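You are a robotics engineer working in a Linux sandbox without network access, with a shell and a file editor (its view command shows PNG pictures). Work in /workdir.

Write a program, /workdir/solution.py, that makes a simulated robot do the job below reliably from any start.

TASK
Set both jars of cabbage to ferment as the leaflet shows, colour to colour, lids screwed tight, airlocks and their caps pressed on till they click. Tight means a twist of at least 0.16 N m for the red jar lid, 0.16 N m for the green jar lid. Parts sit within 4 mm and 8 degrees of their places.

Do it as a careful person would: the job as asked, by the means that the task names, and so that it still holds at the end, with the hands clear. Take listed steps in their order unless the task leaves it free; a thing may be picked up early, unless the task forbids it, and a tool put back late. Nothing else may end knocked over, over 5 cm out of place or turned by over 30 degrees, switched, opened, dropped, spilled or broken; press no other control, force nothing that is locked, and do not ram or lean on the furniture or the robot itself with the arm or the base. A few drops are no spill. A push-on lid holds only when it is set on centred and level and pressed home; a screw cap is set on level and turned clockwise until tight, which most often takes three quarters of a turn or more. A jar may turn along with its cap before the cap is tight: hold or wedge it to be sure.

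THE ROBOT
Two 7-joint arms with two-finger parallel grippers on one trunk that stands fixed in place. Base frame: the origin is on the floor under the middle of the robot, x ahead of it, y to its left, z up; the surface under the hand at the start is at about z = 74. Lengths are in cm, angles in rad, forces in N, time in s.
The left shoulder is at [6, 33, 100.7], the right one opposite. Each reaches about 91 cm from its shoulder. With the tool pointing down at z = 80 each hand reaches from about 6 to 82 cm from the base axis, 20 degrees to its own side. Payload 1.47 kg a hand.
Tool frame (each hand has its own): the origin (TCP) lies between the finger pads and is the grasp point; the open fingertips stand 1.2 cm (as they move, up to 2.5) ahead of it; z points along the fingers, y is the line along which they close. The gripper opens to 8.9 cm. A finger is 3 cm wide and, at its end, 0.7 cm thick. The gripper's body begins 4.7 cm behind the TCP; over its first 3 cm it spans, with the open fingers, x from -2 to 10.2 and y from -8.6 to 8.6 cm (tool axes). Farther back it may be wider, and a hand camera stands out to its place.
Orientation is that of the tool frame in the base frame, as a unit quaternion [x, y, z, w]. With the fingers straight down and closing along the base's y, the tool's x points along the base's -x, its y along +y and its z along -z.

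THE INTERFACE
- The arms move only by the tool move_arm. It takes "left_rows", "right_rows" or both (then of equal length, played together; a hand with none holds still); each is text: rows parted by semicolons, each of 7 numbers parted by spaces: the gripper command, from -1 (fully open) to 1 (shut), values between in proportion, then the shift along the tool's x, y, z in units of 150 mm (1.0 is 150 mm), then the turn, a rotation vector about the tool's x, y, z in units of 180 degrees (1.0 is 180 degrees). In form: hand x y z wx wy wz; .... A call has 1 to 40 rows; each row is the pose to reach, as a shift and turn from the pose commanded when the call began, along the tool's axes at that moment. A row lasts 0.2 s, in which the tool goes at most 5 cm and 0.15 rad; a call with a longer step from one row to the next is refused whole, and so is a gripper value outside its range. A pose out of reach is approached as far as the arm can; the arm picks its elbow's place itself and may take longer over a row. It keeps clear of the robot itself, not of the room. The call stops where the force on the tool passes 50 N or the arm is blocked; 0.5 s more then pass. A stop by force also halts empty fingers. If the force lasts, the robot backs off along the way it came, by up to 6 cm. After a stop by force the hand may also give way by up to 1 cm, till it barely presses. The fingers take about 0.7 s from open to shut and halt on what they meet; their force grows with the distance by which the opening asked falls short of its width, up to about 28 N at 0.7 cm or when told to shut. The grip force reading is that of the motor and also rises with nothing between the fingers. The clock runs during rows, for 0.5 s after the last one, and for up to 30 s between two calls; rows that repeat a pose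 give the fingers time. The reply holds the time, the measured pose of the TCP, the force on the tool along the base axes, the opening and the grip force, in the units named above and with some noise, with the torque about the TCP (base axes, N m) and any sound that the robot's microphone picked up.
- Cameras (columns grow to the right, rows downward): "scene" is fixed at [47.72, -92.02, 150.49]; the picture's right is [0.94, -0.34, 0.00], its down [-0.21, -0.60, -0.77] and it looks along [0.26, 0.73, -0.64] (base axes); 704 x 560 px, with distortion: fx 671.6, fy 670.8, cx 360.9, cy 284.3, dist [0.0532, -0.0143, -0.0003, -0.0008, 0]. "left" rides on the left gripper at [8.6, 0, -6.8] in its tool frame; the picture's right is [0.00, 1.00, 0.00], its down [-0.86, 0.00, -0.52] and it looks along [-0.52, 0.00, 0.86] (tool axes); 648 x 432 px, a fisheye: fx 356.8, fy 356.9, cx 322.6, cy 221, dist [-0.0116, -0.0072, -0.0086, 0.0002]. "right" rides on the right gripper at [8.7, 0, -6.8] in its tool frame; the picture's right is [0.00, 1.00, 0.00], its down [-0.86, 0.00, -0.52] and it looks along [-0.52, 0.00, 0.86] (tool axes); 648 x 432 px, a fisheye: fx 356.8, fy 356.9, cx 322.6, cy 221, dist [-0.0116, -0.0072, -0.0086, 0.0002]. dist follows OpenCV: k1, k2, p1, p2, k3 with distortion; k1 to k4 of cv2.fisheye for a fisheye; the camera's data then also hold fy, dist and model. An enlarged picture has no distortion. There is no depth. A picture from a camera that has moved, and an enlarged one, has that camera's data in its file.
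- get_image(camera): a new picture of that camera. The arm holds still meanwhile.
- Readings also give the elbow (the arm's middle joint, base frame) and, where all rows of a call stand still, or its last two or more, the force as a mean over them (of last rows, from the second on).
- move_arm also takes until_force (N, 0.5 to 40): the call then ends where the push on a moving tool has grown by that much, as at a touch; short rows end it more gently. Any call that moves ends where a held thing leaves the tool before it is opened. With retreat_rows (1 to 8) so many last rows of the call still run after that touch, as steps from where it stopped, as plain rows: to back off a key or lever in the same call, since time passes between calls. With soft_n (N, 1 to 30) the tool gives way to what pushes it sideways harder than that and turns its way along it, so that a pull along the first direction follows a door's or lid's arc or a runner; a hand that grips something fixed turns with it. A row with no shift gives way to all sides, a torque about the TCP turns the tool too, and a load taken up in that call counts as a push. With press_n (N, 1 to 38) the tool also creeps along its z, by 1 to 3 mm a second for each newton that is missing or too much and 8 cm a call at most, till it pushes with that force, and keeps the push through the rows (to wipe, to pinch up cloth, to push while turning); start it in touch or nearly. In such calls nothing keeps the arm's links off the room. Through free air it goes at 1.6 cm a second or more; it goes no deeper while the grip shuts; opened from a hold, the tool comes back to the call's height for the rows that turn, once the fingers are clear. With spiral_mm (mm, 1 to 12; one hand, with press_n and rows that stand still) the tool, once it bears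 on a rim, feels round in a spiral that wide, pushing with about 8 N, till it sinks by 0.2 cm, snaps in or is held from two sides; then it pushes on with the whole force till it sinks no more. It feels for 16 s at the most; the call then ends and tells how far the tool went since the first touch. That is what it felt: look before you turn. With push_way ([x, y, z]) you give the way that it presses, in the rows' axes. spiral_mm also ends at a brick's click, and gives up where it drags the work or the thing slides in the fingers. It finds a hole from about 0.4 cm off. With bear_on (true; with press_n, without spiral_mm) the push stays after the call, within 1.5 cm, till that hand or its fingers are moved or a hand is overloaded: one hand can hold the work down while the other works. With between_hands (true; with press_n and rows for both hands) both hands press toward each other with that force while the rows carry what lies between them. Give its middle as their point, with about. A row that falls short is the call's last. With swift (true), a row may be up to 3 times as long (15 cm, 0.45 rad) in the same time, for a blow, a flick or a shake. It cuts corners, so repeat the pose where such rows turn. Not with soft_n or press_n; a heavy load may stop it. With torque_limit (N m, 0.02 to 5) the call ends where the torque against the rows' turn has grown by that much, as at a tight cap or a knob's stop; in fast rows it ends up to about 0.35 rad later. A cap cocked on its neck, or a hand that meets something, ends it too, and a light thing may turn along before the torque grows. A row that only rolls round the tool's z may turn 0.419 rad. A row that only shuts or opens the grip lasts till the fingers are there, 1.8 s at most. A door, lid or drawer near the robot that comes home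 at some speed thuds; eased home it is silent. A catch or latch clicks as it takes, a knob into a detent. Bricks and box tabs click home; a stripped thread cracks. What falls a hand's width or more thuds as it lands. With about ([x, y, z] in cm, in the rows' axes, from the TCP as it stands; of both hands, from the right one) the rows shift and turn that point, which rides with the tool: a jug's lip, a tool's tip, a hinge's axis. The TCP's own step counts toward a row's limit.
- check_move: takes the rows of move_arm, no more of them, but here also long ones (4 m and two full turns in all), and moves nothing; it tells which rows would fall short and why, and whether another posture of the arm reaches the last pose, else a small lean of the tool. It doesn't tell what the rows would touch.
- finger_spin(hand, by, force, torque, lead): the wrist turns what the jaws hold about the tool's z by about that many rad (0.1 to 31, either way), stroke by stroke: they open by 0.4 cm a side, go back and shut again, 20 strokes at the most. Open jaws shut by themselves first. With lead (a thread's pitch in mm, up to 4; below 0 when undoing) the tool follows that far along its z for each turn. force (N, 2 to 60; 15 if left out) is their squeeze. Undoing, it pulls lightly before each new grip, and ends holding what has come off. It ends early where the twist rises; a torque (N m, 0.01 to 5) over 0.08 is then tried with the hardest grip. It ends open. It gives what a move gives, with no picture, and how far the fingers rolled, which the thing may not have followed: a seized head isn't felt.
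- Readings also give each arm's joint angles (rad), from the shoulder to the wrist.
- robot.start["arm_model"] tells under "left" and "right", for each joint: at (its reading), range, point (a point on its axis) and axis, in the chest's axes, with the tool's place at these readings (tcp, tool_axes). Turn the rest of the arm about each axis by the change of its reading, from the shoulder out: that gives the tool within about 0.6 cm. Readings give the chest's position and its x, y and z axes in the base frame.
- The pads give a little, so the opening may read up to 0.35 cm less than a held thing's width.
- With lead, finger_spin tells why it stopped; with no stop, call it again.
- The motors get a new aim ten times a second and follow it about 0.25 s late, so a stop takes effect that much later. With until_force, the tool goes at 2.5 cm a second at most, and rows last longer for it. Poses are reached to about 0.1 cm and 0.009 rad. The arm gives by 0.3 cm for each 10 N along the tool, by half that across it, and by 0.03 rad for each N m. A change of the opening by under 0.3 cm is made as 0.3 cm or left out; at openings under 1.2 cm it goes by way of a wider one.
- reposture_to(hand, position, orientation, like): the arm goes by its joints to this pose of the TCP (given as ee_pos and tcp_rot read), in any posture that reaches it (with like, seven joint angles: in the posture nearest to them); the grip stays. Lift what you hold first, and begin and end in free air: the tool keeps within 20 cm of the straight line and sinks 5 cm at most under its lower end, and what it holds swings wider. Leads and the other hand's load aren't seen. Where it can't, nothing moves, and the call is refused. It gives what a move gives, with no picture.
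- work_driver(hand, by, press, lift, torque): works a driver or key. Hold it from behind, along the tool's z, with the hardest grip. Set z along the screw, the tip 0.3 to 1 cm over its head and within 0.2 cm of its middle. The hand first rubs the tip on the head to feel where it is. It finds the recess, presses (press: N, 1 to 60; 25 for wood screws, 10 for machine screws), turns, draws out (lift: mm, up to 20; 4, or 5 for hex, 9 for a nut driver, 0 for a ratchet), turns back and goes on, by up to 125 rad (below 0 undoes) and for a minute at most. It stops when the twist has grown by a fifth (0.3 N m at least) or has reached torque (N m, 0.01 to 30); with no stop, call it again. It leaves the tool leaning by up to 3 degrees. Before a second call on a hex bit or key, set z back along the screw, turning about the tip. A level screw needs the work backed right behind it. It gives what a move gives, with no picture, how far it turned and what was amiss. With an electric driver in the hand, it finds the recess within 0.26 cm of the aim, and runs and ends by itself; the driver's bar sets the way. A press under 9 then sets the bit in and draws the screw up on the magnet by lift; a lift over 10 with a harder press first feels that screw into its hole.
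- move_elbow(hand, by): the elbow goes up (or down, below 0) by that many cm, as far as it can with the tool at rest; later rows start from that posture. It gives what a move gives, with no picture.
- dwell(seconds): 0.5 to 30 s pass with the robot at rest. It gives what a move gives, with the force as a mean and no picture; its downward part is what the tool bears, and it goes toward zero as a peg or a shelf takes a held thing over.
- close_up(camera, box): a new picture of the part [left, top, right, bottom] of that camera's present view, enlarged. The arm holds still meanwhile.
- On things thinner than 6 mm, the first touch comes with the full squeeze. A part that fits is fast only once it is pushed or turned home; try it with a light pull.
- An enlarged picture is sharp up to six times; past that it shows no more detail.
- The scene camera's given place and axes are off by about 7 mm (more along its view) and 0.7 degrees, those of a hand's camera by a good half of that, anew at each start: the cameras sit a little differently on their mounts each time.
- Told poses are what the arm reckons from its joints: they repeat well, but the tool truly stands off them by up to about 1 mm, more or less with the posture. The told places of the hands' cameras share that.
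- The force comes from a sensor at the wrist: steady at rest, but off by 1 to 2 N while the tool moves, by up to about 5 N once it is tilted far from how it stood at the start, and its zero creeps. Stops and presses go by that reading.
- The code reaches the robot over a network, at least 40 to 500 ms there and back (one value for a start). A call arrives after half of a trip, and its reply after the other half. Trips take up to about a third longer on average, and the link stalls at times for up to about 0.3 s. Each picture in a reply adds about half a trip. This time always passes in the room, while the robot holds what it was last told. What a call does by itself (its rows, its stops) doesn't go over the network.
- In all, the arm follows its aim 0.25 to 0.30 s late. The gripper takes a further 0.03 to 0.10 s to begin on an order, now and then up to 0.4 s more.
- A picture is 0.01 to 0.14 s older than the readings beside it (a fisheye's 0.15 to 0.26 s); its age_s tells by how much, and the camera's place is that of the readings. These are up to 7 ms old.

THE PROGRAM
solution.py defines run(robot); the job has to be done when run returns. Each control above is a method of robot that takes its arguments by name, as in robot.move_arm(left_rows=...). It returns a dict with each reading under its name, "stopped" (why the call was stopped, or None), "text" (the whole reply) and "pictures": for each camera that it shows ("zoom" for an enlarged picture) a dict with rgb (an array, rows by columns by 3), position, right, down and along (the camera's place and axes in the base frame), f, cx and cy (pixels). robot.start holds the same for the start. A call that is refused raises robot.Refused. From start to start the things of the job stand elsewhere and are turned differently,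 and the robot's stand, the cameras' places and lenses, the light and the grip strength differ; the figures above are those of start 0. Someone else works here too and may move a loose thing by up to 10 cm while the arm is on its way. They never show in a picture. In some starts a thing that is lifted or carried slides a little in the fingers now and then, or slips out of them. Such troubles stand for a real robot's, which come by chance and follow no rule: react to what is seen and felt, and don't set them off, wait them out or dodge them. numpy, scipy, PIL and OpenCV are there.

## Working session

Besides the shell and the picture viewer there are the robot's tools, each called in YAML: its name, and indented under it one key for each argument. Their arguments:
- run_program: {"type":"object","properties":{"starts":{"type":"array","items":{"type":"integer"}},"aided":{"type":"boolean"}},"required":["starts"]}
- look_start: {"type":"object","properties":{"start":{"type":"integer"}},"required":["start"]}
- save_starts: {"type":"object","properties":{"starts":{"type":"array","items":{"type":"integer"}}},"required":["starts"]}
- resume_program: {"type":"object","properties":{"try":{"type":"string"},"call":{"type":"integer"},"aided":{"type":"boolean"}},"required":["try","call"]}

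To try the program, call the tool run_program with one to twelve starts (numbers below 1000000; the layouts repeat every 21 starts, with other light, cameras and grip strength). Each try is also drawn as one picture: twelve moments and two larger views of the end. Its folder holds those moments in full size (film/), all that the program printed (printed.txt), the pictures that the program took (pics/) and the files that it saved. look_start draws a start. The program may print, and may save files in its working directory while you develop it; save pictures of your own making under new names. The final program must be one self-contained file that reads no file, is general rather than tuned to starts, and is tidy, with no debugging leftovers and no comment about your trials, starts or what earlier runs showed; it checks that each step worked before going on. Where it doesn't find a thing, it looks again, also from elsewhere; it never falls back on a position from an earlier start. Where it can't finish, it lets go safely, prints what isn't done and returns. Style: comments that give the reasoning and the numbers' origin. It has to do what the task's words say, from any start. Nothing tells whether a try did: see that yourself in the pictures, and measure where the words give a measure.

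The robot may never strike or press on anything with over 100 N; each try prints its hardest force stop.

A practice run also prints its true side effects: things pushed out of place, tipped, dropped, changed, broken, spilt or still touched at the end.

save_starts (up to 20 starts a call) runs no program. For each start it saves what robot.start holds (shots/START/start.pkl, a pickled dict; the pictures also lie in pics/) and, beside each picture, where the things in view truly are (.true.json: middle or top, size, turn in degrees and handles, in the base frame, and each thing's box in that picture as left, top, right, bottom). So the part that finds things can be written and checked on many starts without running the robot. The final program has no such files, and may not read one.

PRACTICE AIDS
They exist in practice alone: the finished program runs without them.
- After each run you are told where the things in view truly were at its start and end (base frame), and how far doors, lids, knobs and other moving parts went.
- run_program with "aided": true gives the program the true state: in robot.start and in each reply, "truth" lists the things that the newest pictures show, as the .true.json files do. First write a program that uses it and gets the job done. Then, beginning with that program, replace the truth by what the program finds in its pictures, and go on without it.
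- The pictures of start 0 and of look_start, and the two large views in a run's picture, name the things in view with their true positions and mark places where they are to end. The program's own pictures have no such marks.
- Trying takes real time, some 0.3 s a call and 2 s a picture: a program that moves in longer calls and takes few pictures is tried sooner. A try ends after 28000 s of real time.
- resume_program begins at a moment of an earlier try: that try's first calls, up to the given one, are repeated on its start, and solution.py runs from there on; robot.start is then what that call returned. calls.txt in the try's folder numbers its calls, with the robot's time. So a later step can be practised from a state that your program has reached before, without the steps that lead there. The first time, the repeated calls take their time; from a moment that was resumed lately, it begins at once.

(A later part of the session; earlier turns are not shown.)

```bash
cd /workdir; cat src/a_geometry.py src/b_calibrate.py src/c_shapes.py
```

```text
import time
from collections import Counter, deque, namedtuple
from contextlib import contextmanager
from itertools import product

import cv2
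import numpy as np
from scipy import ndimage
from scipy.optimize import least_squares
from scipy.spatial.transform import Rotation

TABLE = 74.0
SIDE = {"left": 1, "right": -1}
UP = np.array([0.0, 0.0, 1.0])


# ---------------------------------------------------------------- geometry

def unit(v):
    v = np.asarray(v, float)
    return v / np.maximum(np.linalg.norm(v, axis=-1, keepdims=True), 1e-12)


def pose(rot=np.eye(3), at=(0, 0, 0)):
    """4 x 4 pose; both arguments may be stacks."""
    rot, at = np.asarray(rot, float), np.asarray(at, float)
    out = np.zeros(np.broadcast_shapes(rot.shape[:-2], at.shape[:-1]) + (4, 4))
    out[..., :3, :3], out[..., :3, 3], out[..., 3, 3] = rot, at, 1
    return out


def turn(axis, angle):
    """Pose(s) turned about axis 0, 1 or 2."""
    angle = np.asarray(angle, float)
    i, j = (axis + 1) % 3, (axis + 2) % 3
    out = np.tile(np.eye(4), angle.shape + (1, 1))
    out[..., i, i] = out[..., j, j] = np.cos(angle)
    out[..., j, i], out[..., i, j] = np.sin(angle), -np.sin(angle)
    return out


def inverse(T):
    rot = np.swapaxes(T[..., :3, :3], -1, -2)
    return pose(rot, -(rot @ T[..., :3, 3:])[..., 0])


def shifted(T, by):
    return pose(T[..., :3, :3], T[..., :3, 3] + by)


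def apply(T, points):
    """Points (n x 3) carried by pose(s) T."""
    return np.asarray(points, float) @ np.swapaxes(T[..., :3, :3], -1, -2) + T[..., None, :3, 3]


def nudge(v):
    """Pose from a shift and a rotation vector."""
    return pose(Rotation.from_rotvec(v[3:]).as_matrix(), v[:3])


def offset(A, B):
    """Shift and rotation vector that lead from pose A to pose B, in A's axes."""
    D = inverse(A) @ B
    return np.r_[D[:3, 3], Rotation.from_matrix(D[:3, :3]).as_rotvec()]


def frame(z, x_hint, at=(0, 0, 0)):
    """Pose(s) with the given z axis and the x axis nearest to x_hint."""
    z = unit(z)
    y = unit(np.cross(z, x_hint))
    return pose(np.stack([np.cross(y, z), y, np.broadcast_to(z, y.shape)], -1), at)


def angle_between(a, b):
    return np.arccos(np.clip(np.sum(unit(a) * unit(b), -1), -1, 1))


class Arm:
    """Kinematics of one arm with its third joint at zero.

    That keeps the elbow straight above the line from shoulder to wrist, so it
    never swings out toward whatever stands beside the robot. The link lengths
    are those of robot.start["arm_model"] with all joints turned to zero.
    """
    UPPER = np.array([5.25, 0, 29.3])
    FORE = np.array([-7.75, 0, 34.25])
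    HAND = np.array([-7.6, 0, 24.7])
    FLIP = turn(2, np.pi)
    STRETCH = 64.7   # shoulder to wrist; the straight arm measures 64.9

    def __init__(self, hand, start):
        self.shoulder = np.add(start["arm_model"][hand]["point"][0], start["chest position"])
        self.signs = np.where(np.arange(7) % 2, 1, -SIDE[hand])
        # No camera sees the room beside the robot, so the arms swing out no farther than the
        # parts make them. Both elbows' housings stand 13 cm out to the left.
        self.outward = {"left": 0.25, "right": 0.7}[hand]
        self.shunned = []   # postures on the way to which the arm has met something

    def allow(self, point):
        """Lets the arm swing far enough out to work at this point."""
        x, y, _ = point - self.shoulder
        self.outward = max(self.outward, 0.15 - self.signs[0] * np.arctan2(y, x))

    def forward(self, q):
        """Tool pose(s), elbow and wrist for joint angles q."""
        q = np.asarray(q) * self.signs
        elbow = (pose(at=self.shoulder) @ turn(2, q[..., 0]) @ turn(1, q[..., 1])
                 @ turn(2, q[..., 2]) @ pose(at=self.UPPER))
        wrist = elbow @ turn(1, q[..., 3]) @ pose(at=self.FORE)
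        tool = (wrist @ turn(2, q[..., 4]) @ turn(1, q[..., 5]) @ pose(at=self.HAND)
                @ turn(2, q[..., 6]) @ self.FLIP)
        return tool, elbow[..., :3, 3], wrist[..., :3, 3]

    def carry_wrist(self, T, roll):
        """For tool poses T and a roll of the last joint: heading, lift and elbow angle, the
        wrist's distance, and how far the wrist's hinge is from being square to the forearm."""
        upper, fore = np.linalg.norm(self.UPPER), np.linalg.norm(self.FORE)
        upper_lean, fore_lean = (np.arctan2(v[0], v[2]) for v in (self.UPPER, self.FORE))
        x, y, z, at = np.moveaxis(T[..., :3, :], (-1, -2), (0, 1))
        cos, sin = np.cos(roll), np.sin(roll)
        wrist = at - self.HAND[2] * z + self.HAND[0] * (x * cos - y * sin)
        hinge = x * sin + y * cos
        span = np.linalg.norm(wrist, axis=0)
        bend = np.arccos(np.clip((span**2 - upper**2 - fore**2) / (2 * upper * fore), -1, 1))
        heading = np.arctan2(wrist[1], wrist[0])
        lift = (np.arccos(wrist[2] / span) - upper_lean
                - np.arctan2(fore * np.sin(bend), upper + fore * np.cos(bend)))
        elbow = bend + upper_lean - fore_lean
        skew = (np.sin(lift + elbow) * (hinge[0] * np.cos(heading) + hinge[1] * np.sin(heading))
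                + np.cos(lift + elbow) * hinge[2])
        return heading, lift, elbow, span, skew

    def solve(self, T):
        """Joint angles for tool pose(s) T, and a strain: 0 at ease, inf out of reach."""
        shape, T = T.shape[:-2], shifted(T, -self.shoulder).reshape(-1, 4, 4)
        # The wrist lies beside the tool's axis, so the roll has to be found by trial:
        # a coarse scan for the skew's zeros, then the rule of false position.
        rolls = np.linspace(-2.85, 2.85, 13)
        skew = self.carry_wrist(T[:, None], rolls)[-1]
        which, k = np.nonzero((skew[:, :-1] > 0) != (skew[:, 1:] > 0))
        a, roll, at_a, at_roll = rolls[k], rolls[k + 1], skew[which, k], skew[which, k + 1]
        for _ in range(6):
            new = roll - at_roll * (roll - a) / (at_roll - at_a + 1e-15)
            heading, lift, elbow, span, skew = self.carry_wrist(T[which], new)
            crossed = (skew > 0) != (at_roll > 0)
            a, at_a = np.where(crossed, roll, a), np.where(crossed, at_roll, at_a / 2)
            roll, at_roll = new, skew
        M = turn(1, -lift - elbow) @ turn(2, -heading) @ T[which] @ self.FLIP @ turn(2, -roll)
        twist, nod = np.arctan2(-M[:, 0, 1], M[:, 1, 1]), np.arctan2(-M[:, 2, 0], M[:, 2, 2])
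        q = np.stack([heading, lift, 0 * lift, elbow, twist, nod, roll], -1) * self.signs
        # Well inside the joints' ranges, with the whole arm ahead of the trunk.
        fine = ((span < self.STRETCH) & (np.abs(skew) < 0.005) & (lift > -0.6) & (elbow < 2.75)
                & (q[:, 0] > -self.outward) & (q[:, 0] < 1.05) & (nod > -1.3) & (nod < 2.45)
                & (np.abs(twist) < np.where(nod > 0.5, 2.2, 1.3)))
        strain = (np.maximum(span - 62.5, 0) ** 2 * 0.2 + np.clip(0.6 - nod, 0, 0.6) * 2
                  + np.maximum(nod - 2.1, 0) * 2 + np.maximum(np.abs(roll) - 1.9, 0)
                  + np.maximum(np.abs(twist) - 1.0, 0) + 0.03 * np.abs(roll)
                  + sum(9 * (np.abs(q - bad).max(1) < 0.3) for bad in self.shunned))
        postures, strains = np.zeros((len(T), 7)), np.full(len(T), np.inf)
        order = np.flatnonzero(fine)[np.argsort(strain[fine])]
        solved, first = np.unique(which[order], return_index=True)
        postures[solved], strains[solved] = q[order[first]], strain[order[first]]
        return postures.reshape(*shape, 7), strains.reshape(shape)


class View:
    """A picture with its camera: pose T (x right, y down, z along) and lens."""

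    def __init__(self, picture, camera, carrier=None):
        self.camera, self.rgb = camera, picture["rgb"]
        self.gain = np.ones(3) / 255
        self.hidden = np.zeros(self.rgb.shape[:2], np.uint8)
        self.T = frame(picture["along"], picture["right"], picture["position"])
        self.carrier = self.T if carrier is None else carrier   # the tool that the camera rides on
        self.mount = inverse(self.carrier) @ self.T
        self.f = np.array([picture["f"], picture.get("fy", picture["f"])])
        self.centre = np.array([picture["cx"], picture["cy"]]) - 0.5   # told from the corner
        self.fisheye = picture.get("model") == "fisheye"
        self.dist = np.array(picture.get("dist", np.zeros(5)), float)
        self.size = np.array(self.rgb.shape[1::-1])

    def correct(self, error):
        """Take the camera's mounting error (a pose in its carrier's frame) into account."""
        self.T = self.carrier @ error @ self.mount
        return self

    def bend(self, local):
        """Pixels of points given in the camera's own axes."""
        k = self.dist
        if self.fisheye:
            r = np.maximum(np.hypot(local[..., 0], local[..., 1]), 1e-9)
            a = np.minimum(np.arctan2(r, local[..., 2]), 1.35)   # beyond the corners
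            b = a * a
            scale = a * (1 + b * (k[0] + b * (k[1] + b * (k[2] + b * k[3])))) / r
        else:
            depth = np.maximum(local[..., 2], 1e-3)
            b = np.minimum((local[..., 0] ** 2 + local[..., 1] ** 2) / depth**2, 1)
            scale = (1 + b * (k[0] + b * k[1])) / depth   # the tangential terms stay under a pixel
        return local[..., :2] * scale[..., None] * self.f + self.centre

    def project(self, points):
        return self.bend((np.asarray(points) - self.T[:3, 3]) @ self.T[:3, :3])

    def local_rays(self, pixels):
        K = np.array([[self.f[0], 0, self.centre[0]], [0, self.f[1], self.centre[1]], [0, 0, 1]])
        undistort = cv2.fisheye.undistortPoints if self.fisheye else cv2.undistortPoints
        flat = undistort(np.array(pixels, float).reshape(-1, 1, 2), K, self.dist)[:, 0]
        return unit(np.c_[flat, np.ones(len(flat))])

    def on_level(self, pixels, z):
        """Where the pixels' rays meet the level z."""
        rays = self.local_rays(pixels) @ self.T[:3, :3].T
        return self.T[:3, 3] + rays * ((z - self.T[2, 3]) / np.minimum(rays[:, 2:], -1e-3))

    def shows(self, pixels, margin=0):
        return np.all((pixels >= margin) & (pixels <= self.size - 1 - margin), -1)


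# ------------------------------------------------------------- calibration

def calibrate(views):
    """Mounting error of each camera, from features that two pictures share.

    The errors are chosen so that the two rays to a feature meet. Rolling the wrist
    between pictures reveals the sideways error; the height comes from the features
    that lie on the table top.
    """
    sift = cv2.SIFT_create(1500, contrastThreshold=0.01, enable_precise_upscale=True)
    matcher = cv2.BFMatcher()
    features, pairs = [], []
    for view in views:
        keys, codes = sift.detectAndCompute(cv2.cvtColor(view.rgb, cv2.COLOR_RGB2GRAY), None)
        features.append((view.local_rays(cv2.KeyPoint_convert(keys)), codes))
    for i, (rays, codes) in enumerate(features):
        for j, (other_rays, other_codes) in enumerate(features[:i]):
            pairs += [(i, j, *rays[a.queryIdx], *other_rays[a.trainIdx])
                      for a, b in matcher.knnMatch(codes, other_codes, 2)
                      if a.distance < 0.8 * b.distance]
    pairs = np.array(pairs)
    first, second = pairs[:, :2].astype(int).T
    places = {view.camera: pose(at=view.mount[:3, 3]) for view in views}

    def errors(x):
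        return {camera: place @ nudge(v) @ inverse(place)
                for (camera, place), v in zip(places.items(), x.reshape(-1, 6))}

    def meeting(x):
        error = errors(x)
        T = np.array([view.correct(error[view.camera]).T for view in views])
        a = (T[first, :3, :3] @ pairs[:, 2:5, None])[..., 0]
        b = (T[second, :3, :3] @ pairs[:, 5:8, None])[..., 0]
        base, normal = T[second, :3, 3] - T[first, :3, 3], np.cross(a, b)
        spread = np.linalg.norm(normal, axis=1) + 1e-9
        far = np.sum(np.cross(base, b) * normal, 1) / spread**2
        return np.sum(base * normal, 1) / spread, T[first, 2, 3] + far * a[:, 2] - TABLE, spread

    x = np.zeros(6 * len(places))
    expected = np.tile([0.5] * 3 + [0.008] * 3, len(places))
    for gate in (3.0, 0.8, 0.35, 0.25):
        gap, height, spread = meeting(x)
        matched = (np.abs(gap) < gate) & (height > -3) & (height < 28)
        on_table = matched & (np.abs(height) < 0.7) & (spread > 0.3) & (gate < 0.5)

        def residuals(x):
            gap, height, _ = meeting(x)
            r = np.r_[gap[matched], (height * spread)[on_table] * 2] * 4 / gate
            return np.r_[np.sign(r) * np.sqrt(np.log1p(r * r)) * gate * 2, x / expected]

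        x = least_squares(residuals, x, x_scale=expected).x
    meeting(x)
    return errors(x)


# ------------------------------------------------------------------ shapes

class Piece:
    """A convex piece: a rectangle of half sides `flats`, grown by a radius at each height.

    `colour` is what the cameras look for ("own": the colour of the set; None: clear glass
    or plain wood). A piece that `faces` some way shows from that side only.
    """

    def __init__(self, colour, profile, flats=(0, 0), at=(0, 0, 0), lean=0.0, faces=None):
        self.colour, self.flats, self.faces = colour, np.array(flats, float), faces
        self.place = pose(at=at) @ turn(0, lean)
        radii, heights = np.array(profile, float).T
        self.radius, self.low, self.high = radii.max(), heights.min(), heights.max()
        around = (np.arange(48) + 0.5) * np.pi / 24
        ring = np.c_[np.cos(around), np.sin(around)]
        self.points = apply(self.place, np.unique(np.vstack(
            [np.c_[np.sign(ring) * flats + r * ring, np.full(48, z)] for r, z in profile]), axis=0))
        self.solid = min(self.high - self.low, self.radius + self.flats.min()) > 0   # else a print
        self.within = inverse(self.place)

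    def distance(self, points):
        x, y, z = apply(self.within, points).T
        x, y = np.abs(x) - self.flats[0], np.abs(y) - self.flats[1]
        return corner(corner(x, y) - self.radius, np.maximum(z - self.high, self.low - z))


def corner(a, b):
    """Signed distance from a corner, given those from its two sides."""
    return np.hypot(np.maximum(a, 0), np.maximum(b, 0)) + np.minimum(np.maximum(a, b), 0)


# The set's parts as measured in enlarged pictures, in cm. Each has its origin in the
# middle of its foot and its z axis up when it is in use.
POCKET = 6.2   # from the stand's middle, red at -x
BOARD = 1.6   # a board's thickness
SHAPES = {
    "jar": [Piece("cabbage", [(1.04, 0.6), (1.04, 10.1)], (1.67, 1.67)),
            Piece("cabbage", [(1.04, 10.1)], (1.67, 1.67), faces=UP),
            Piece(None, [(1.7, 0), (1.7, 11.0)], (1.3, 1.3)),
            Piece(None, [(2.65, 11.0), (2.65, 13.7)])]
           + [Piece(colour, [(0, low), (0, high)], (1.9, 0), (0, 3 * s, 0), faces=(0, s, 0))
              for colour, low, high in (("paper", 4.5, 7.0), ("own", 7.0, 7.5)) for s in (1, -1)],
    "weight": [Piece("grey", [(2.09, 0), (2.19, 0.1), (2.19, 1.06), (2.09, 1.16)]),
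               Piece("grey", [(0.1, 1.16), (0.1, 3.0), (0.01, 3.1)], (1.15, 0.26), faces=UP)],
    "lid": [Piece("own", [(2.98, 0.02), (2.98, 1.72), (2.88, 1.82)]),
            Piece("dark", [(0.95, 1.8), (0.95, 2.52), (0.85, 2.62)], faces=UP)],
    "airlock": [Piece("own", [(0.78, 1.1), (1.6, 1.7), (1.58, 7.08)]),
                Piece("own", [(0.29, 0), (0.42, 0.2), (0.42, 1.1)], faces=-UP)],
    "float": [Piece("grey", [(1.085, 0.03), (1.085, 3.77), (0.1, 3.9)])],
    "dome": [Piece("grey", [(1.085, 3.7), (1.085, 3.77), (0.1, 3.9)])],   # what shows of a float in place
    "cap": [Piece("own", [(1.9, 0), (1.91, 1.3), (0.1, 1.44)])],
    "stand": [Piece(colour, [(0.7, 3.2)], at=(x, y, 0), faces=UP)
              for colour, x in (("red", -POCKET), ("green", POCKET)) for y in (-4.4, 4.4)]
             + [Piece(None, [(1.0, 0), (1.0, 3.2)], (11.5, 4.5))],
    "board": [Piece("board", [(1.5, 0), (1.5, BOARD)], (11.25, 13.5))],
    "leaflet": [Piece("paper", [(0, 0.8)], (21, 5), (0, 5, 0), faces=-UP),   # the table that it hides
                Piece("paper", [(0.1, 0), (0.1, 30.5)], (20.9, 0), lean=-np.pi / 6),
                Piece(None, [(0.1, 0), (0.1, 12)], (20.9, 5), (0, 14, 0))],
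}
CABBAGE = {"red": "purple", "green": "pale"}


class Thing:
    """Something on the table, of a kind in SHAPES, at the pose T."""

    def __init__(self, kind, colour=None, T=None):
        self.kind, self.colour, self.T = kind, colour, T
        self.fell = False
        self.pieces = SHAPES[kind]
        self.solids = [piece for piece in self.pieces if piece.solid]
        names = {"own": colour, "cabbage": CABBAGE.get(colour)}
        self.marks = [(piece, names.get(piece.colour, piece.colour))
                      for piece in self.pieces if piece.colour]
        self.points = np.vstack([piece.points for piece in self.solids])
        self.middle = (self.points.min(0) + self.points.max(0)) / 2
        self.pivot = pose(at=(self.pieces[0].points.min(0) + self.pieces[0].points.max(0)) / 2)
        self.radius = np.linalg.norm(self.points - self.middle, axis=1).max()

    def __str__(self):
        return f"{self.colour} {self.kind}" if self.colour else self.kind

    @property
    def centre(self):
        return apply(self.T, [self.middle])[0]

    def distance(self, points):
        local = apply(inverse(self.T), points)
        return np.min([piece.distance(local) for piece in self.solids], axis=0)


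def tip_ahead(opening):
    """How far the fingertips stand ahead of the TCP; they swing on links of 5.5 cm."""
    return np.sqrt(5.5**2 - (opening / 2 - 0.9) ** 2) - 3.0


def finger_blocks(opening):
    """Corners of the pads and of the thicker parts behind them, in the tool frame."""
    tip, inner = tip_ahead(opening), opening / 2
    profiles = ((1.5, [(0, 0), (0.65, 0), (0, -4.5), (0.65, -4.5)]),
                (0.8, [(0, -1.4), (1.3, -1.4), (0, -5.5), (1.3, -5.5)]),
                (0.9, [(1.0, -3.8), (2.0, -4.2), (4.6, -7.5), (0.5, -8.0)]))
    return [np.array([(x, s * (inner + y), tip + z) for y, z in profile for x in (-half, half)])
            for half, profile in profiles for s in (1, -1)]
```

```bash
cd /workdir; cat src/d_vision.py src/e_search.py
```

```text
# ------------------------------------------------------------------ vision

# Hue ramps in degrees (none, full, full, none) once the table's colour is balanced.
HUES = {"purple": (-80, -60, -14, -3), "red": (-14, -7, 11, 19), "wood": (14, 21, 39, 45),
        "pale": (41, 49, 72, 90), "green": (70, 92, 152, 168)}
TABLE_TINT = np.array([1.38, 1.0, 0.535])   # red, green and blue of the table in neutral light


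def likeness(rgb, colours):
    """How much each pixel (floats, 0 to 1) looks like each of the colours."""
    hue, saturation, value = cv2.split(cv2.cvtColor(rgb, cv2.COLOR_RGB2HSV))
    hue = np.where(hue > 240, hue - 360, hue)

    def ramp(x, none, full):
        return np.clip((x - none) / (full - none), 0, 1)

    def like(colour):
        if colour == "dark":
            return ramp(value, 0.45, 0.32) * ramp(saturation, 0.45, 0.3)
        if colour == "paper":
            return ramp(saturation, 0.34, 0.2) * ramp(value, 0.2, 0.3)
        if colour == "grey":   # cooler than the glare on wood
            return like("paper") * ramp(rgb[..., 2] / (rgb[..., 0] + 1e-3), 0.7, 0.9)
        if colour == "other":
            return 1 - like("wood")
        if colour == "board":   # pinker than the table
            return like("wood") * ramp(rgb[..., 2] / (rgb[..., 1] + 1e-3), 0.55, 0.69)
        a, b, c, d = HUES[colour]
        return (np.minimum(ramp(hue, a, b), ramp(hue, d, c))
                * ramp(saturation, 0.12, 0.22) * ramp(value, 0.06, 0.12))

    return np.stack([like(colour) for colour in colours], -1)


def colours_at(view, pixels):
    pixels = np.float32(pixels)
    return np.float32(cv2.remap(view.rgb, pixels, None, cv2.INTER_LINEAR) * view.gain)


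def white_balance(views):
    """Gains that give the table, which fills most of these pictures, its usual colour."""
    spots = np.stack(np.meshgrid(np.arange(46.0, 90), np.arange(-62.0, 50), [TABLE]), -1)[:, :, 0]
    samples = []
    for view in views:
        pixels = view.project(spots)
        x, y = pixels[view.shows(pixels)].astype(int).T
        samples.append(view.rgb[y, x] + 1.0)
    samples = np.vstack(samples)
    ratios = samples / samples[:, 1:2]
    ratios = ratios[ratios[:, 2] < np.percentile(ratios[:, 2], 40)]   # neither boards nor glare
    return TABLE_TINT / np.median(ratios, 0) / 255


def cover(view, blocks):
    """Marks the parts of the picture that these convex sets of points hide."""
    for block in blocks:
        pixels = view.project((block[:, None] + block[::1 + len(block) // 8]).reshape(-1, 3) / 2)
        hull = cv2.convexHull(np.int32(np.clip(pixels, -5000, 5000)))
        cv2.fillConvexPoly(view.hidden, hull, 1)
        per_cm = view.f[0] / max(np.linalg.norm(block[0] - view.T[:3, 3]), 12)
        cv2.polylines(view.hidden, [hull], True, 1, 1 + int(0.4 * per_cm))


def in_sight(view, pixels):
    x, y = np.clip(pixels, 0, view.size - 1).astype(int).T
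    return view.shows(pixels, 2) & (view.hidden[y, x].T == 0)


def outline(thing, T, view):
    """Points on the thing's outline as the view sees it, with outward normals and colours."""
    eye = (view.T[:3, 3] - T[:3, 3]) @ T[:3, :3]
    axes = T[:3, :3].T @ view.T[:3, :3]

    def flat(points):
        local = (points - eye) @ axes
        return np.float32(local[:, :2] / np.maximum(local[:, 2:], 0.1))

    rims = []
    for index, (piece, _) in enumerate(thing.marks):
        in_front = piece.faces is not None and unit(eye - piece.points[0]) @ piece.faces > 0.3
        if in_front or piece.solid:
            hull = cv2.convexHull(flat(piece.points), returnPoints=False)[:, 0]
            rims.append((index, in_front, piece.points[np.r_[hull, hull[0]]]))
    out = []
    for index, in_front, rim in rims:
        along = np.r_[0, np.cumsum(np.linalg.norm(np.diff(flat(rim), axis=0), axis=1))]
        count = int(4 + 9 * np.sqrt(along[-1] * np.linalg.norm(eye - rim[0])))
        stops = np.interp((np.arange(count) + 0.5) / count * along[-1], along, np.arange(len(rim)))
        edge = np.minimum(stops.astype(int), len(rim) - 2)
        tangent = rim[edge + 1] - rim[edge]
        points = rim[edge] + tangent * (stops - edge)[:, None]
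        inner = np.zeros(count, bool)   # behind another piece
        for other, _, other_rim in rims:
            if other != index and not in_front and thing.marks[other][0].solid:
                corners = flat(other_rim)
                side = unit(np.diff(corners, axis=0)) @ [[0, -1], [1, 0]]
                inner |= np.all(flat(points) @ side.T < np.sum(corners[:-1] * side, 1) + 0.002, 1)
        out.append(np.c_[points, tangent, np.full(count, index), inner])
    out = np.vstack(out + [np.zeros((0, 8))])
    normals = unit(np.cross(out[:, 3:6], out[:, :3] - eye)) @ T[:3, :3].T
    points = apply(T, out[:, :3])
    keep = in_sight(view, view.project(points)) & (out[:, 7] == 0)
    return points[keep], normals[keep], out[keep, 6].astype(int)


def find_edges(thing, T, view, reach):
    """Looks across the outline, `reach` cm each way, for the step from the thing's colour.

    Gives the outline's points and normals, how far out the edge lies, and how clear it is.
    """
    points, normals, marks = outline(thing, T, view)
    if len(points) == 0:
        return points, normals, np.zeros(0), np.zeros(0)
    pixel = np.linalg.norm(points[0] - view.T[:3, 3]) / view.f[0]
    step = max(reach / 8, 0.6 * pixel)
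    across = points[:, None] + normals[:, None] * (np.arange(-11, 12) * step)[:, None]
    rgb = colours_at(view, view.project(across))
    names = sorted({colour for _, colour in thing.marks})
    rows = np.arange(len(points))
    like = likeness(rgb, names)[rows, :, np.array([names.index(c) for _, c in thing.marks])[marks]]
    like = (like[:, :-2] + like[:, 1:-1] + like[:, 2:]) / 3
    inside, outside = like[:, :-4], like[:, 4:]
    change = np.linalg.norm(rgb[:, 4:-2] - rgb[:, 2:-4], axis=-1)
    merit = np.sqrt(change) * (inside + 0.05) * (1.2 - outside) * (1 - (np.arange(-8, 9) / 14) ** 2)
    best = 1 + np.argmax(merit[:, 1:-1], 1)
    before, at, after = (change[rows, best + k] for k in (-1, 0, 1))
    fraction = np.clip((after - before) / np.maximum(2 * (2 * at - before - after), 1e-3), -1, 1)
    clear = inside[rows, best] * np.maximum(1 - outside[rows, best], np.minimum(3 * at, 0.5))
    return points, normals, (best - 8 + fraction) * step, clear


def fit(thing, T, views, reaches, spread=(3, 3, 3, 1, 1, 1), axes=np.eye(3)):
    """Moves the pose T till the thing's outline lies on the pictures' edges.

    `spread` tells how far T may be off (cm and rad, along the given axes). Gives the pose
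    and, for each point of the outline, how well the pictures bear it out (0 to 1).
    """
    first = pivot = T @ thing.pivot
    into = np.kron(np.eye(2), T[:3, :3].T @ axes)
    pull = into / np.square(spread) @ into.T
    for reach in reaches:
        normal, right = pull.copy(), pull @ offset(pivot, first)
        agreed = []
        for view in views:
            points, normals, gaps, clear = find_edges(thing, T, view, reach)
            if len(gaps) < 8:
                continue
            noise = 0.03 + 0.7 * np.linalg.norm(pivot[:3, 3] - view.T[:3, 3]) / view.f[0]
            normals = normals @ T[:3, :3]
            J = np.c_[normals, np.cross((points - pivot[:3, 3]) @ T[:3, :3], normals)]
            # Each picture may be shifted as a whole by what is left of its camera's error.
            shift, play = np.zeros(3), 0.2 if view.camera == "scene" else 0.06
            for _ in range(3):
                left = gaps - normals @ shift
                weights = clear / (1 + (left / (noise + reach / 4)) ** 2) ** 2 / noise**2
                A, b = J.T * weights @ J, J.T * weights @ gaps
                share = np.linalg.inv(A[:3, :3] + np.eye(3) / play**2)
                shift = share @ b[:3]
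            normal += A - A[:, :3] @ share @ A[:3]
            right += b - A[:, :3] @ shift
            agreed.append(clear * np.exp(-(left / (noise + 0.06)) ** 2 / 2 - shift @ shift / 0.5))
        if not agreed:
            return T, np.zeros(1)
        pivot = pivot @ nudge(np.linalg.solve(normal + np.diag([1, 1, 1, 30, 30, 30]), right))
        T = pivot @ inverse(thing.pivot)
    return T, np.concatenate(agreed)


def merit(agreed):
    """A sum, not a mean: a pose that accounts for a further mark beats one that hides it."""
    return np.sum(agreed - 0.25)


# ------------------------------------------------------------------ search

def headings(count, span=np.pi, lying=False):
    return list(turn(2, np.linspace(0, span, count, endpoint=False)) @ turn(0, np.pi / 2 * lying))


CELL = 0.5
GRID = np.stack(np.meshgrid(np.arange(34, 108, CELL), np.arange(-90, 76, CELL), [TABLE],
                            indexing="ij"), -1)[:, :, 0]   # the table, as far as the hands reach
FIXTURES = ("stand", "board", "leaflet")   # these always stand flat on the table
# The ways in which a thing may rest, each with the headings that are worth telling apart.
RESTING = {"stand": [headings(60, 2 * np.pi)], "board": [headings(18)],
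           "leaflet": [headings(24, -np.pi)],   # it faces the robot
           "jar": [headings(3, np.pi / 2), headings(12, lying=True)],
           "airlock": [headings(1), headings(12, lying=True)],
           "float": [headings(1), headings(6, lying=True)],
           "lid": [headings(1)], "cap": [headings(1)], "weight": [headings(1)]}
SLIDING = (9, 9, 1e-3, 1e-4, 1e-4, 1)   # the spread of a pose that stays flat on its support
# Turns that change a part's outline so little that a fit may stop short of them.
LEANS = [turn(axis, angle) for axis in (0, 1) for angle in (-0.55, 0.55)]
OVER = turn(0, np.pi)
OVER_STRIPE = pose(at=(0, 0, 3.8)) @ OVER   # end for end about the stripe on a jar's label
ALIKE = {"jar": [R @ S for R in headings(4) for S in (np.eye(4), OVER, OVER_STRIPE)],
         "airlock": [OVER], "float": [], "lid": LEANS + [OVER], "cap": LEANS,
         "weight": [R @ S for R in LEANS + [np.eye(4)] for S in headings(4)]}


class Votes:
    """Maps of levels over the table: the share of the pictures that show a colour there."""
    COLOURS = ("red", "green", "purple", "pale", "grey", "paper", "board", "other")

    def __init__(self, views):
        self.views, self.levels = views, {}

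    def share(self, colour, height):
        level = round(height / 0.8)
        if level not in self.levels:
            total, seen = 0, 0
            for view in self.views:
                pixels = view.project(GRID + UP * level * 0.8)
                shown = np.float32(in_sight(view, pixels))[..., None]
                total = total + likeness(colours_at(view, pixels), self.COLOURS) * shown
                seen = seen + shown
            self.levels[level] = total / np.maximum(seen, 2)
        return self.levels[level][..., self.COLOURS.index(colour)]

    def guesses(self, thing, turns, support, allowed, count):
        """The likeliest poses on a support: the thing's colour within it, and none all round."""
        marks = [m for m in thing.marks if m[0].high == thing.marks[0][0].high]
        anchor = np.mean([piece.points.min(0) + piece.points.max(0) for piece, _ in marks], 0) / 2
        reach = np.arange(-int(thing.radius / CELL) - 6, int(thing.radius / CELL) + 7) * CELL
        patch = np.stack(np.meshgrid(reach, reach, [0], indexing="ij"), -1).reshape(-1, 3)
        poses, scores = [], []
        for R in turns:
            R = R @ pose(at=-anchor)
            height = support - apply(R, thing.points)[:, 2].min()
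            matches = []
            for colour in {colour for _, colour in marks}:
                local = apply(inverse(R), patch)
                gap = np.min([piece.distance(local) for piece, c in marks if c == colour], 0)
                inside, around = gap < 0.01, (gap > 0.8) & (gap < 2.6)
                if thing.kind == "leaflet":   # it hides the table behind it as well
                    around &= local[:, 1] < 2
                kernel = (inside / inside.sum() - 2 * around / around.sum()).reshape(len(reach), -1)
                matches.append(cv2.filter2D(self.share(colour, height) ** 2, -1, kernel))
            poses.append(shifted(R, UP * height))
            scores.append(np.min(matches, 0))
        best, score = np.argmax(scores, 0), np.max(scores, 0) * allowed
        found = []
        while len(found) < count and score.max() > 0.05:
            cell = np.unravel_index(np.argmax(score), score.shape)
            found.append(shifted(poses[best[cell]], GRID[cell]))
            score[np.linalg.norm(GRID - GRID[cell], axis=-1) < 1 + thing.radius * 0.7] = 0
        return found

    def search(self, thing, allowed, supports=(0, BOARD)):
        """The best pose for the thing in the allowed cells, and its score."""
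        rough, trials = [], []
        for turns, support in product(RESTING[thing.kind], (0,) if thing.kind in FIXTURES else supports):
            for rank, T in enumerate(self.guesses(thing, turns, support, allowed, 14)):
                views = best_views(self.views, (T @ thing.pivot)[:3, 3])
                agreed = fit(thing, T, views, (1.2, 0.8, 0.5, 0.3))[1]
                rough.append((agreed.mean() + (rank == 0), T, views))
        for _, T, views in sorted(rough, key=lambda guess: -guess[0])[:10]:
            T, score = settle(thing, T, views)
            cell = np.round(((T @ thing.pivot)[:2, 3] - GRID[0, 0, :2]) / CELL).astype(int)
            if allowed[tuple(np.clip(cell, 0, np.subtract(allowed.shape, 1)))]:
                trials.append((T, score))
        return max(trials, key=lambda trial: trial[1], default=(None, 0))


def resting_poses(thing, T):
    """Poses near T in which the thing stands or lies flat on the table or on a board."""
    x, z, centre = T[:3, 0], T[:3, 2], (T @ thing.pivot)[:3, 3]
    if abs(z[2]) > 0.9:
        flat = frame(z * UP, x, centre)
    elif abs(z[2]) < 0.25:
        level = unit(np.cross(UP, z))
        roll = np.round(np.arctan2(x[2], x @ level) / (np.pi / 4)) * np.pi / 4   # face or bevel
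        flat = frame(z * (1 - UP), level * np.cos(roll) + UP * np.sin(roll), centre)
    else:
        return []
    flat = flat @ inverse(thing.pivot)
    lowest = apply(flat, thing.points)[:, 2].min()
    return [shifted(flat, UP * (top - lowest)) for top in (TABLE, TABLE + BOARD)
            if abs(top - lowest) < 1.1]


def settle(thing, T, views):
    """The best fit near the pose T, other ways round included, and its score."""
    if thing.kind in FIXTURES:
        flat = frame(UP, T[:3, 0], [*T[:2, 3], TABLE])
        T, agreed = fit(thing, flat, views, (2, 1.5, 1, 0.6, 0.4, 0.3), SLIDING)
        return T, agreed.mean()
    T, agreed = fit(thing, T, views, (1.5, 1.0, 0.7, 0.4, 0.2))
    for _ in range(2):
        trials = [(T, agreed)] + [fit(thing, T @ thing.pivot @ R @ inverse(thing.pivot), views,
                                      (0.9, 0.6, 0.3, 0.2)) for R in ALIKE[thing.kind]]
        T, agreed = fit(thing, max(trials, key=lambda trial: merit(trial[1]))[0], views, (0.3, 0.2))
        if merit(agreed) < max(merit(trials[0][1]) + 2, 0):
            break
    # A flat pose has fewer ways to be wrong, so it wins if it fits nearly as well.
    for flat in resting_poses(thing, T):
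        trial = fit(thing, flat, views, (0.6, 0.4, 0.2, 0.2), SLIDING)
        if merit(trial[1]) > (0.7 if thing.kind == "jar" and flat[2, 2] > 0.9 else 0.88) * merit(agreed):
            T, agreed = trial
    if thing.kind not in ("jar", "weight") and abs(T[2, 2]) < 0.9999:
        T = frame(T[:3, 2], np.cross(UP, T[:3, 2]), T[:3, 3])   # round: keep its x axis level
    return T, agreed.mean()


def best_views(views, point, count=5):
    """The views that show the point largest."""
    showing = [v for v in views if in_sight(v, v.project([point]))[0]
               and v.shows(v.project(point), 12)]
    return sorted(showing, key=lambda v: np.linalg.norm(point - v.T[:3, 3]) / v.f[0])[:count]


SURE = dict(stand=0.4, jar=0.33, weight=0.4, lid=0.45, airlock=0.45, float=0.45, cap=0.45)
```

```bash
cd /workdir; cat src/f_world.py src/g_plan.py
```

```text
# ------------------------------------------------------------------- world

CAMERA = (9.3, 0, -8, 2.8)   # a sphere round the hand's camera


def hand_spheres(opening, width=None):
    """The gripper with its camera as spheres (x, y, z, radius) in the tool frame.

    Fingers that are about to close to `width` are given the length that they will then have.
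    """
    tip, inner = tip_ahead(opening if width is None else width), opening / 2
    knuckle = (0, 4.45 + 0.355 * opening, tip - 7.5, 1.5)
    half = ([(x, inner + y, tip, 0) for x in (-1.5, 1.5) for y in (0, 0.65)]
            + [(x, inner + 0.33, tip - z, 0.33) for x in (-1.2, 0, 1.2) for z in (0.33, 1.3, 2.6, 4)]
            + [(0, inner + 0.7, tip - z, 0.7) for z in (2.0, 3.3)]
            + list(np.linspace((0, inner + 1.2, tip - 4.7, 1.1), knuckle, 4))
            + [(x, y, -6.0, 1.6) for x in (-0.7, 1.7) for y in (1.2, 3.7)]
            + [(0, 5, -8, 1.7), (0.3, 2.3, -8.5, 3.3), (0, 2, -12.5, 4.1)])
    middle = [(-4, 0, -9.2, 2), (-4, 0, -11.2, 2), CAMERA, (6.2, 0, -10.7, 2),
              (0, 0, -17, 5), (0, 0, -21, 5.4), (0, 0, -25.5, 5.4)]
    return np.vstack([half, np.multiply(half, [1, -1, 1, 1]), middle])


class World:
    """What is known to stand on the table, and how much room it leaves."""

    def __init__(self):
        self.things, self.clutter = [], None

    def known(self, without=()):
        return [thing for thing in self.things if thing.T is not None and thing not in without]

    @contextmanager
    def imagining(self, more):
        """Lets plans reckon with things that are not there yet."""
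        real, self.things = self.things, self.things + more
        try:
            yield
        finally:
            self.things = real

    def map_clutter(self, votes, smallest):
        """Whatever else hides the table, up to the level at which wood is seen past it."""
        speck = np.ones((int(smallest / CELL),) * 2)
        taken = np.ones(GRID.shape[:2], bool)
        for thing in self.known():
            taken &= thing.distance((GRID + UP * 1.5).reshape(-1, 3)).reshape(taken.shape) > 2.5
        layers = []
        for height in np.arange(6) * 3.2:
            taken = taken & (votes.share("other", height) > 0.8)
            layers += [ndimage.binary_opening(taken, speck)[::2, ::2]] * 3
        taken = np.stack(layers + [np.zeros_like(layers[0])] * 10, -1)
        self.clutter = ndimage.distance_transform_edt(~taken) - 0.5 if taken.any() else None

    def distance(self, points, without=(), table=True):
        flat = points.reshape(-1, 3)
        gap = flat[:, 2] - TABLE * table
        if self.clutter is not None:
            gap = np.minimum(gap, ndimage.map_coordinates(
                self.clutter, (flat - GRID[0, 0]).T, order=1, cval=99.0))
        x, y, z = flat.T.copy()
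        for thing in self.known(without):
            corners = apply(thing.T, thing.points)
            low, high = corners.min(0) - 8, corners.max(0) + 8   # the largest sphere and a margin
            near = np.flatnonzero((z < high[2]) & (y > low[1]) & (y < high[1])
                                  & (x > low[0]) & (x < high[0]))
            gap[near] = np.minimum(gap[near], thing.distance(flat[near]))
        return gap.reshape(points.shape[:-1])

    def gaps(self, arm, q, spheres, without=()):
        """The room left by each sphere of the hand, the wrist and the forearm, for postures q."""
        tool, elbow, wrist = arm.forward(q)
        forearm = np.stack([wrist + (elbow - wrist) * part for part in (0, 0.2, 0.4)], -2)
        gap = self.distance(np.concatenate([apply(tool, spheres[..., :3]), forearm], -2), without)
        gap[..., :-3] -= spheres[..., 3]
        gap[..., -3:] -= 7
        return gap

    def unclaimed(self, thing):
        """The cells in which the thing may be: off the clutter and others that look the same."""
        free = self.distance(GRID + UP * 3, self.things) > 0
        for other in self.known([thing]):
            if other.marks[0][1] == thing.marks[0][1] and other.kind != "stand":
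                level = GRID.reshape(-1, 3) + UP * ((other.T @ other.pivot)[2, 3] - TABLE)
                free &= other.distance(level).reshape(free.shape) > 0.5
        return free

    def bears(self, thing):
        """Whether the thing, where it is thought to be, neither floats nor sinks into wood."""
        points = apply(thing.T, thing.points)
        hollow = [other for other in self.things if other.kind != "board"]
        return self.distance(points, hollow).min() > -0.9 and self.distance(points, [thing]).min() < 0.6

    def drop(self, thing):
        """Lets the thing fall straight down, as a first guess of where to look for it."""
        thing.fell = True
        poses = shifted(thing.T, np.outer(np.arange(0, 60, 0.4), -UP))
        thing.T = poses[np.argmax(self.distance(apply(poses, thing.points[::5]), [thing]).min(1) < 0.2)]


# ---------------------------------------------------------------- planning

OPEN = 8.88
ORDER = ("jar", "weight", "lid", "airlock", "float", "cap")   # the leaflet's steps
# For each part: what it goes on; the heights of its foot over that thing's foot where it would
# meet the rim, where the hand sets it, and where it ends up; the force that counts as a touch,
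# and the most that one side of the part bears before it swings between the pads.
Seat = namedtuple("Seat", "base rim set home touch firm")
SEATS = {"jar": Seat("stand", 3.2, 1.2, 1.2, 7, 9),
         "weight": Seat("jar", 13.7, 10.3, 10.3, 3, 3),
         "lid": Seat("jar", 13.7, 12.7, 12.3, 3, 4),
         "airlock": Seat("lid", 2.6, 1.65, 1.5, 3, 5),
         "float": Seat("airlock", 7.1, 4.9, 2.1, 3, 3),
         "cap": Seat("airlock", 7.1, 6.15, 6.0, 3, 8)}
# Grips across a part's axis: the turn about that axis in degrees, the width between the
# pads, the height of the fingertips over the foot, and a cost. A jar is best held by its faces.
GRIPS = {"jar": [(spin, 7.0 if spin % 90 else 6.0, low, 2.5 * (spin % 90 > 0))
                 for spin in (0, 45, 90, 135) for low in np.arange(2.7, 7.7, 0.7)],
         "weight": [(0, 0.8, 1.5, 0), (0, 4.4, 0.25, 1), (90, 4.4, 0.25, 1)],
         "lid": [(0, 5.95, 0.4, 0)], "cap": [(0, 3.8, 0.3, 0)],
         "airlock": [(0, 3.2, 2.7, 0), (0, 3.2, 3.9, 0.1)],
         "float": [(0, 2.2, 2.5, 0), (0, 2.2, 0.6, 0.2)]}
REGRASP = 3.0   # the cost of setting a part down on the way
STANDOFF = 2.5   # between the fingertips and a part before the hand goes for it


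def steady_ways(kind):
    """The attitudes in which a part is safely left: an airlock lying, the others upright."""
    if kind == "airlock":
        return headings(12, 2 * np.pi, lying=True)
    return headings(8 if kind in ("jar", "weight") else 1)


class Holds:
    """All ways of holding a part: the tool's poses in the part's frame, with their data."""

    def __init__(self, kind, slack):
        thing, rows = Thing(kind, T=np.eye(4)), []
        over = thing.pivot @ OVER @ inverse(thing.pivot)
        leans = np.radians([-7, 7, *range(-90, 91, 15)])
        for (spin, width, low, cost), lean in product(GRIPS[thing.kind], leans):
            # Leaning pads get their lowest corner onto the axis, but on a slim part they
            # must end short of its far side, or it could not be taken off the table lying.
            past = 1.5 + 0.7 * abs(np.sin(2 * lean)) * (thing.kind != "jar")
            if thing.kind == "airlock" or (thing.kind == "float" and low < 2):
                past = width / 2 - 0.3
            tip = (np.sign(lean) * (past - 1.5 * np.cos(lean)), 0, low + 1.5 * abs(np.sin(lean)))
            tool = (turn(2, np.radians(spin)) @ pose(at=tip) @ turn(1, -lean) @ OVER
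                    @ pose(at=(0, 0, -tip_ahead(width))))
            # Only an upright tool fits in a jar's neck or can turn a lid.
            final = {"weight": abs(lean) < 0.2 and width < 1, "lid": lean == 0, "float": low > 2}
            rows.append((tool, width, cost + 0.3 * abs(lean), final.get(thing.kind, True)))
            if width > 1:
                rows.append((over @ tool, width, cost + 0.8, thing.kind in ("jar", "airlock")))
        if thing.kind == "airlock":   # end to end, for one that lies across the arm's reach
            rows += [(pose(at=thing.middle) @ turn(0, side * np.pi / 2)
                      @ pose(at=(x, 0, 0.8 - tip_ahead(7.1))), 7.1, 1.5, False)
                     for side in (1, -1) for x in (-0.6, 0, 0.6)]
        self.tool, self.width, self.cost, self.final = map(np.array, zip(*rows))
        self.opening = np.minimum(self.width + np.where(self.width > 1, 1.6, 0.8) + slack, OPEN)
        self.spheres = np.array(list(map(hand_spheres, self.opening, self.width)))
        # How far the tool has to draw back for the fingertips to clear the part.
        self.back = tip_ahead(self.width) - apply(inverse(self.tool), thing.points)[..., 2].min(1)
        gaps = thing.distance(apply(self.tool, self.spheres[..., :3]).reshape(-1, 3))
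        self.cost[np.any(gaps.reshape(len(rows), -1) < self.spheres[..., 3] + 0.2, 1)] = np.inf


Move = namedtuple("Move", "hand grasp hold width opening back ends final cost")


class Planner:
    """Chooses the hand and the hold for a part, with stops on a board if no one hold will do.

    With a `skew` the fingers come at the part that much askew and swing it round as they close.
    """

    def __init__(self, world, hands, thing, skew=0.0, without=()):
        self.world, self.hands, self.thing = world, hands, thing
        self.without = (thing, *without)
        self.holds = Holds(thing.kind, 6 * skew)
        # Turns about the part's axis that leave it as it is; labels and handles count.
        self.turns = np.array(headings(2 if thing.kind in ("jar", "weight") else 48, 2 * np.pi))
        self.skews = np.array([nudge([0, 0, 0, skew * np.cos(a), 0, skew * np.sin(a)])
                               for a in np.arange(8 if skew else 1) * np.pi / 4])

    def effort(self, hand, tools, index, base=None):
        """Cost of tool poses, with the holds of these indices, on the table or over a base.

        The hand must be able both to draw back from the part and to rise with it.
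        """
        seat, holds = SEATS[self.thing.kind], self.holds
        back, lift = (STANDOFF, 3.0) if base is None else (0.2, seat.rim - seat.set + 0.8)
        without = self.without + ((base,) if self.thing.kind == "weight" else ())   # it is hollow
        cost = np.where((np.abs(tools[:, 2, 1]) < 0.7) & (tools[:, 2, 2] < 0.3)
                        & (apply(tools, [CAMERA[:3]])[:, 0, 2] > TABLE + CAMERA[3]),
                        np.abs(tools[:, 2, 1]) + holds.cost[index] / 2, np.inf)
        if self.thing.kind == "jar":   # its 5 N act 6 cm over its foot, and would swing it round
            lever = tools @ (inverse(holds.tool[index]) @ [0, 0, 6, 1] - [0, 0, 0.7, 1])[..., None]
            cost += 0.4 * np.maximum(np.linalg.norm(lever[:, :2, 0], axis=1) - 1, 0) ** 3
        for shift in (0, -tools[:, :3, 2] * (holds.back[index, None] + back), UP * lift):
            moved, alive = shifted(tools, shift), np.flatnonzero(np.isfinite(cost))
            for some in np.array_split(alive, 1 + len(alive) // 4000):
                q, strain = hand.arm.solve(moved[some])
                cost[some] += strain / 3
                q, some = q[np.isfinite(strain)], some[np.isfinite(strain)]
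                gaps = self.world.gaps(hand.arm, q, holds.spheres[index[some]], without)
                crowding = np.sum(np.maximum(1.2 - gaps, 0) ** 2, 1)
                cost[some] += np.where(gaps.min(1) > 0.12, 0.05 * crowding, np.inf)
        return cost

    def table(self, poses, wanted, base=None, skews=np.eye(4)[None]):
        """By pose, hand and hold: the cost of holding the part there, and the tool's pose."""
        cost = np.full((len(poses), *wanted.shape), np.inf)
        best = np.zeros((*cost.shape, 4, 4), np.float32)
        for (h, hand), (p, T) in product(enumerate(self.hands), enumerate(poses)):
            index = np.flatnonzero(wanted[h])
            if len(index):
                tools = T @ self.turns @ self.holds.tool[index, None, None] @ skews[:, None]
                tools = tools.reshape(len(index), -1, 4, 4)
                each = self.effort(hand, tools.reshape(-1, 4, 4), np.repeat(index, tools.shape[1]),
                                   base).reshape(len(index), -1)
                cost[p, h, index] = each.min(1)
                best[p, h, index] = tools[np.arange(len(index)), each.argmin(1)]
        return cost, best

    def rests(self, near, count=2, ways=None):
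        """Poses in which the part could be left on a board, at the best few spots of each."""
        thing = self.thing
        spins = {grip[0] for grip in GRIPS[thing.kind]}
        ways = ways or steady_ways(thing.kind) * (thing.kind != "airlock") + [
            R @ turn(2, np.radians(spin)) for R in headings(12, 2 * np.pi, True) for spin in spins]
        ways = np.array(ways) @ inverse(thing.pivot)
        ways[:, 2, 3] -= apply(ways, thing.points)[..., 2].min(1)
        boards = [other for other in self.world.known() if other.kind == "board"]
        poses = []
        for board in boards:
            spots = apply(board.T, list(product((-7, 0, 7), (-9, -4, 0, 4, 9), [BOARD])))
            spots = spots[spots[:, 0] < board.T[0, 3] + 3]   # the far part has a hole
            room = self.world.distance(spots + UP * 2, (thing, *boards), table=False)
            merit = np.minimum(room, 9) - 0.2 * np.linalg.norm(spots - near, axis=1)
            poses += [shifted(ways, spot) for spot in spots[np.argsort(-merit)[:count]]]
        poses = np.reshape(poses, (-1, 4, 4))
        shadows = apply(poses, thing.points[::5]) * (1 - UP) + UP * (TABLE + 2.5)
        return poses[self.world.distance(shadows, (thing, *boards), table=False).min(1) > 1.5]

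    def takes(self):
        """By hand and hold: the cost of taking the part from where it is, and the tool's pose."""
        every = np.tile(np.isfinite(self.holds.cost), (len(self.hands), 1))
        (cost,), (tools,) = self.table(self.thing.T[None], every, skews=self.skews)
        return cost, tools

    def first_move(self, goals, base=None):
        """The first move on the cheapest way to one of the goals, or None.

        With a base the goals are the part's seat on it, otherwise places to leave it.
        """
        thing, holds = self.thing, self.holds
        every = np.tile(np.isfinite(holds.cost), (len(self.hands), 1))
        take, grasps = self.takes()
        leave = self.table(goals, every & holds.final if base else np.isfinite(take), base)[0]
        put = leave.min(0, initial=np.inf)
        total, ends = take + put, goals
        if total.min() > take.min() + put.min() + REGRASP:
            rests = self.rests(goals[0, :3, 3])
            detour = REGRASP + 0.02 * np.linalg.norm(rests[:, :2, 3] - goals[0, :2, 3], axis=1)
            if thing.kind not in ("jar", "airlock"):   # on their rims these may roll
                detour += 3 * (rests[:, 2, 2] < 0.5)
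            likely = [cost < np.sort(cost, None)[16] for cost in (take, put)]
            for wanted in (likely[0] | likely[1], every):
                there, onward = self.table(rests, wanted)[0], put
                for _ in range(3):   # enough to right a part that lies upside down
                    by_way = there + (detour + np.min(there + onward, (1, 2)))[:, None, None]
                    onward = np.minimum(put, by_way.min(0, initial=np.inf))
                if np.min(take + onward) < total.min():
                    total, ends, leave = take + onward, rests, by_way
                if np.isfinite(total.min()):
                    break
        if not np.isfinite(total.min()):
            return None
        h, g = np.unravel_index(np.argmin(total), total.shape)
        final = ends is goals and base is not None
        return Move(self.hands[h], grasps[h, g].astype(float), holds.tool[g], holds.width[g],
                    holds.opening[g], holds.back[g],
                    ends if final else ends[[np.argmin(leave[:, h, g])]], final, total.min())

    def end_of(self, hand, ends, base=None):
        """The best of these poses for the part as the hand now holds it, or None."""
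        poses = (ends[:, None] @ self.turns).reshape(-1, 4, 4)
        tools = poses @ inverse(hand.hold)
        unlike = np.abs(self.holds.width - hand.width) + np.linalg.norm(
            self.holds.tool[:, 2] - inverse(hand.hold)[2], axis=1)
        index = np.argmin(np.where(np.isfinite(self.holds.cost), unlike, np.inf))
        cost = self.effort(hand, tools, np.full(len(tools), index), base)
        cost += 0.1 * np.abs(hand.arm.solve(tools)[0] - hand.q).max(1, initial=0)
        return poses[np.argmin(cost)] if np.isfinite(cost.min(initial=np.inf)) else None
```

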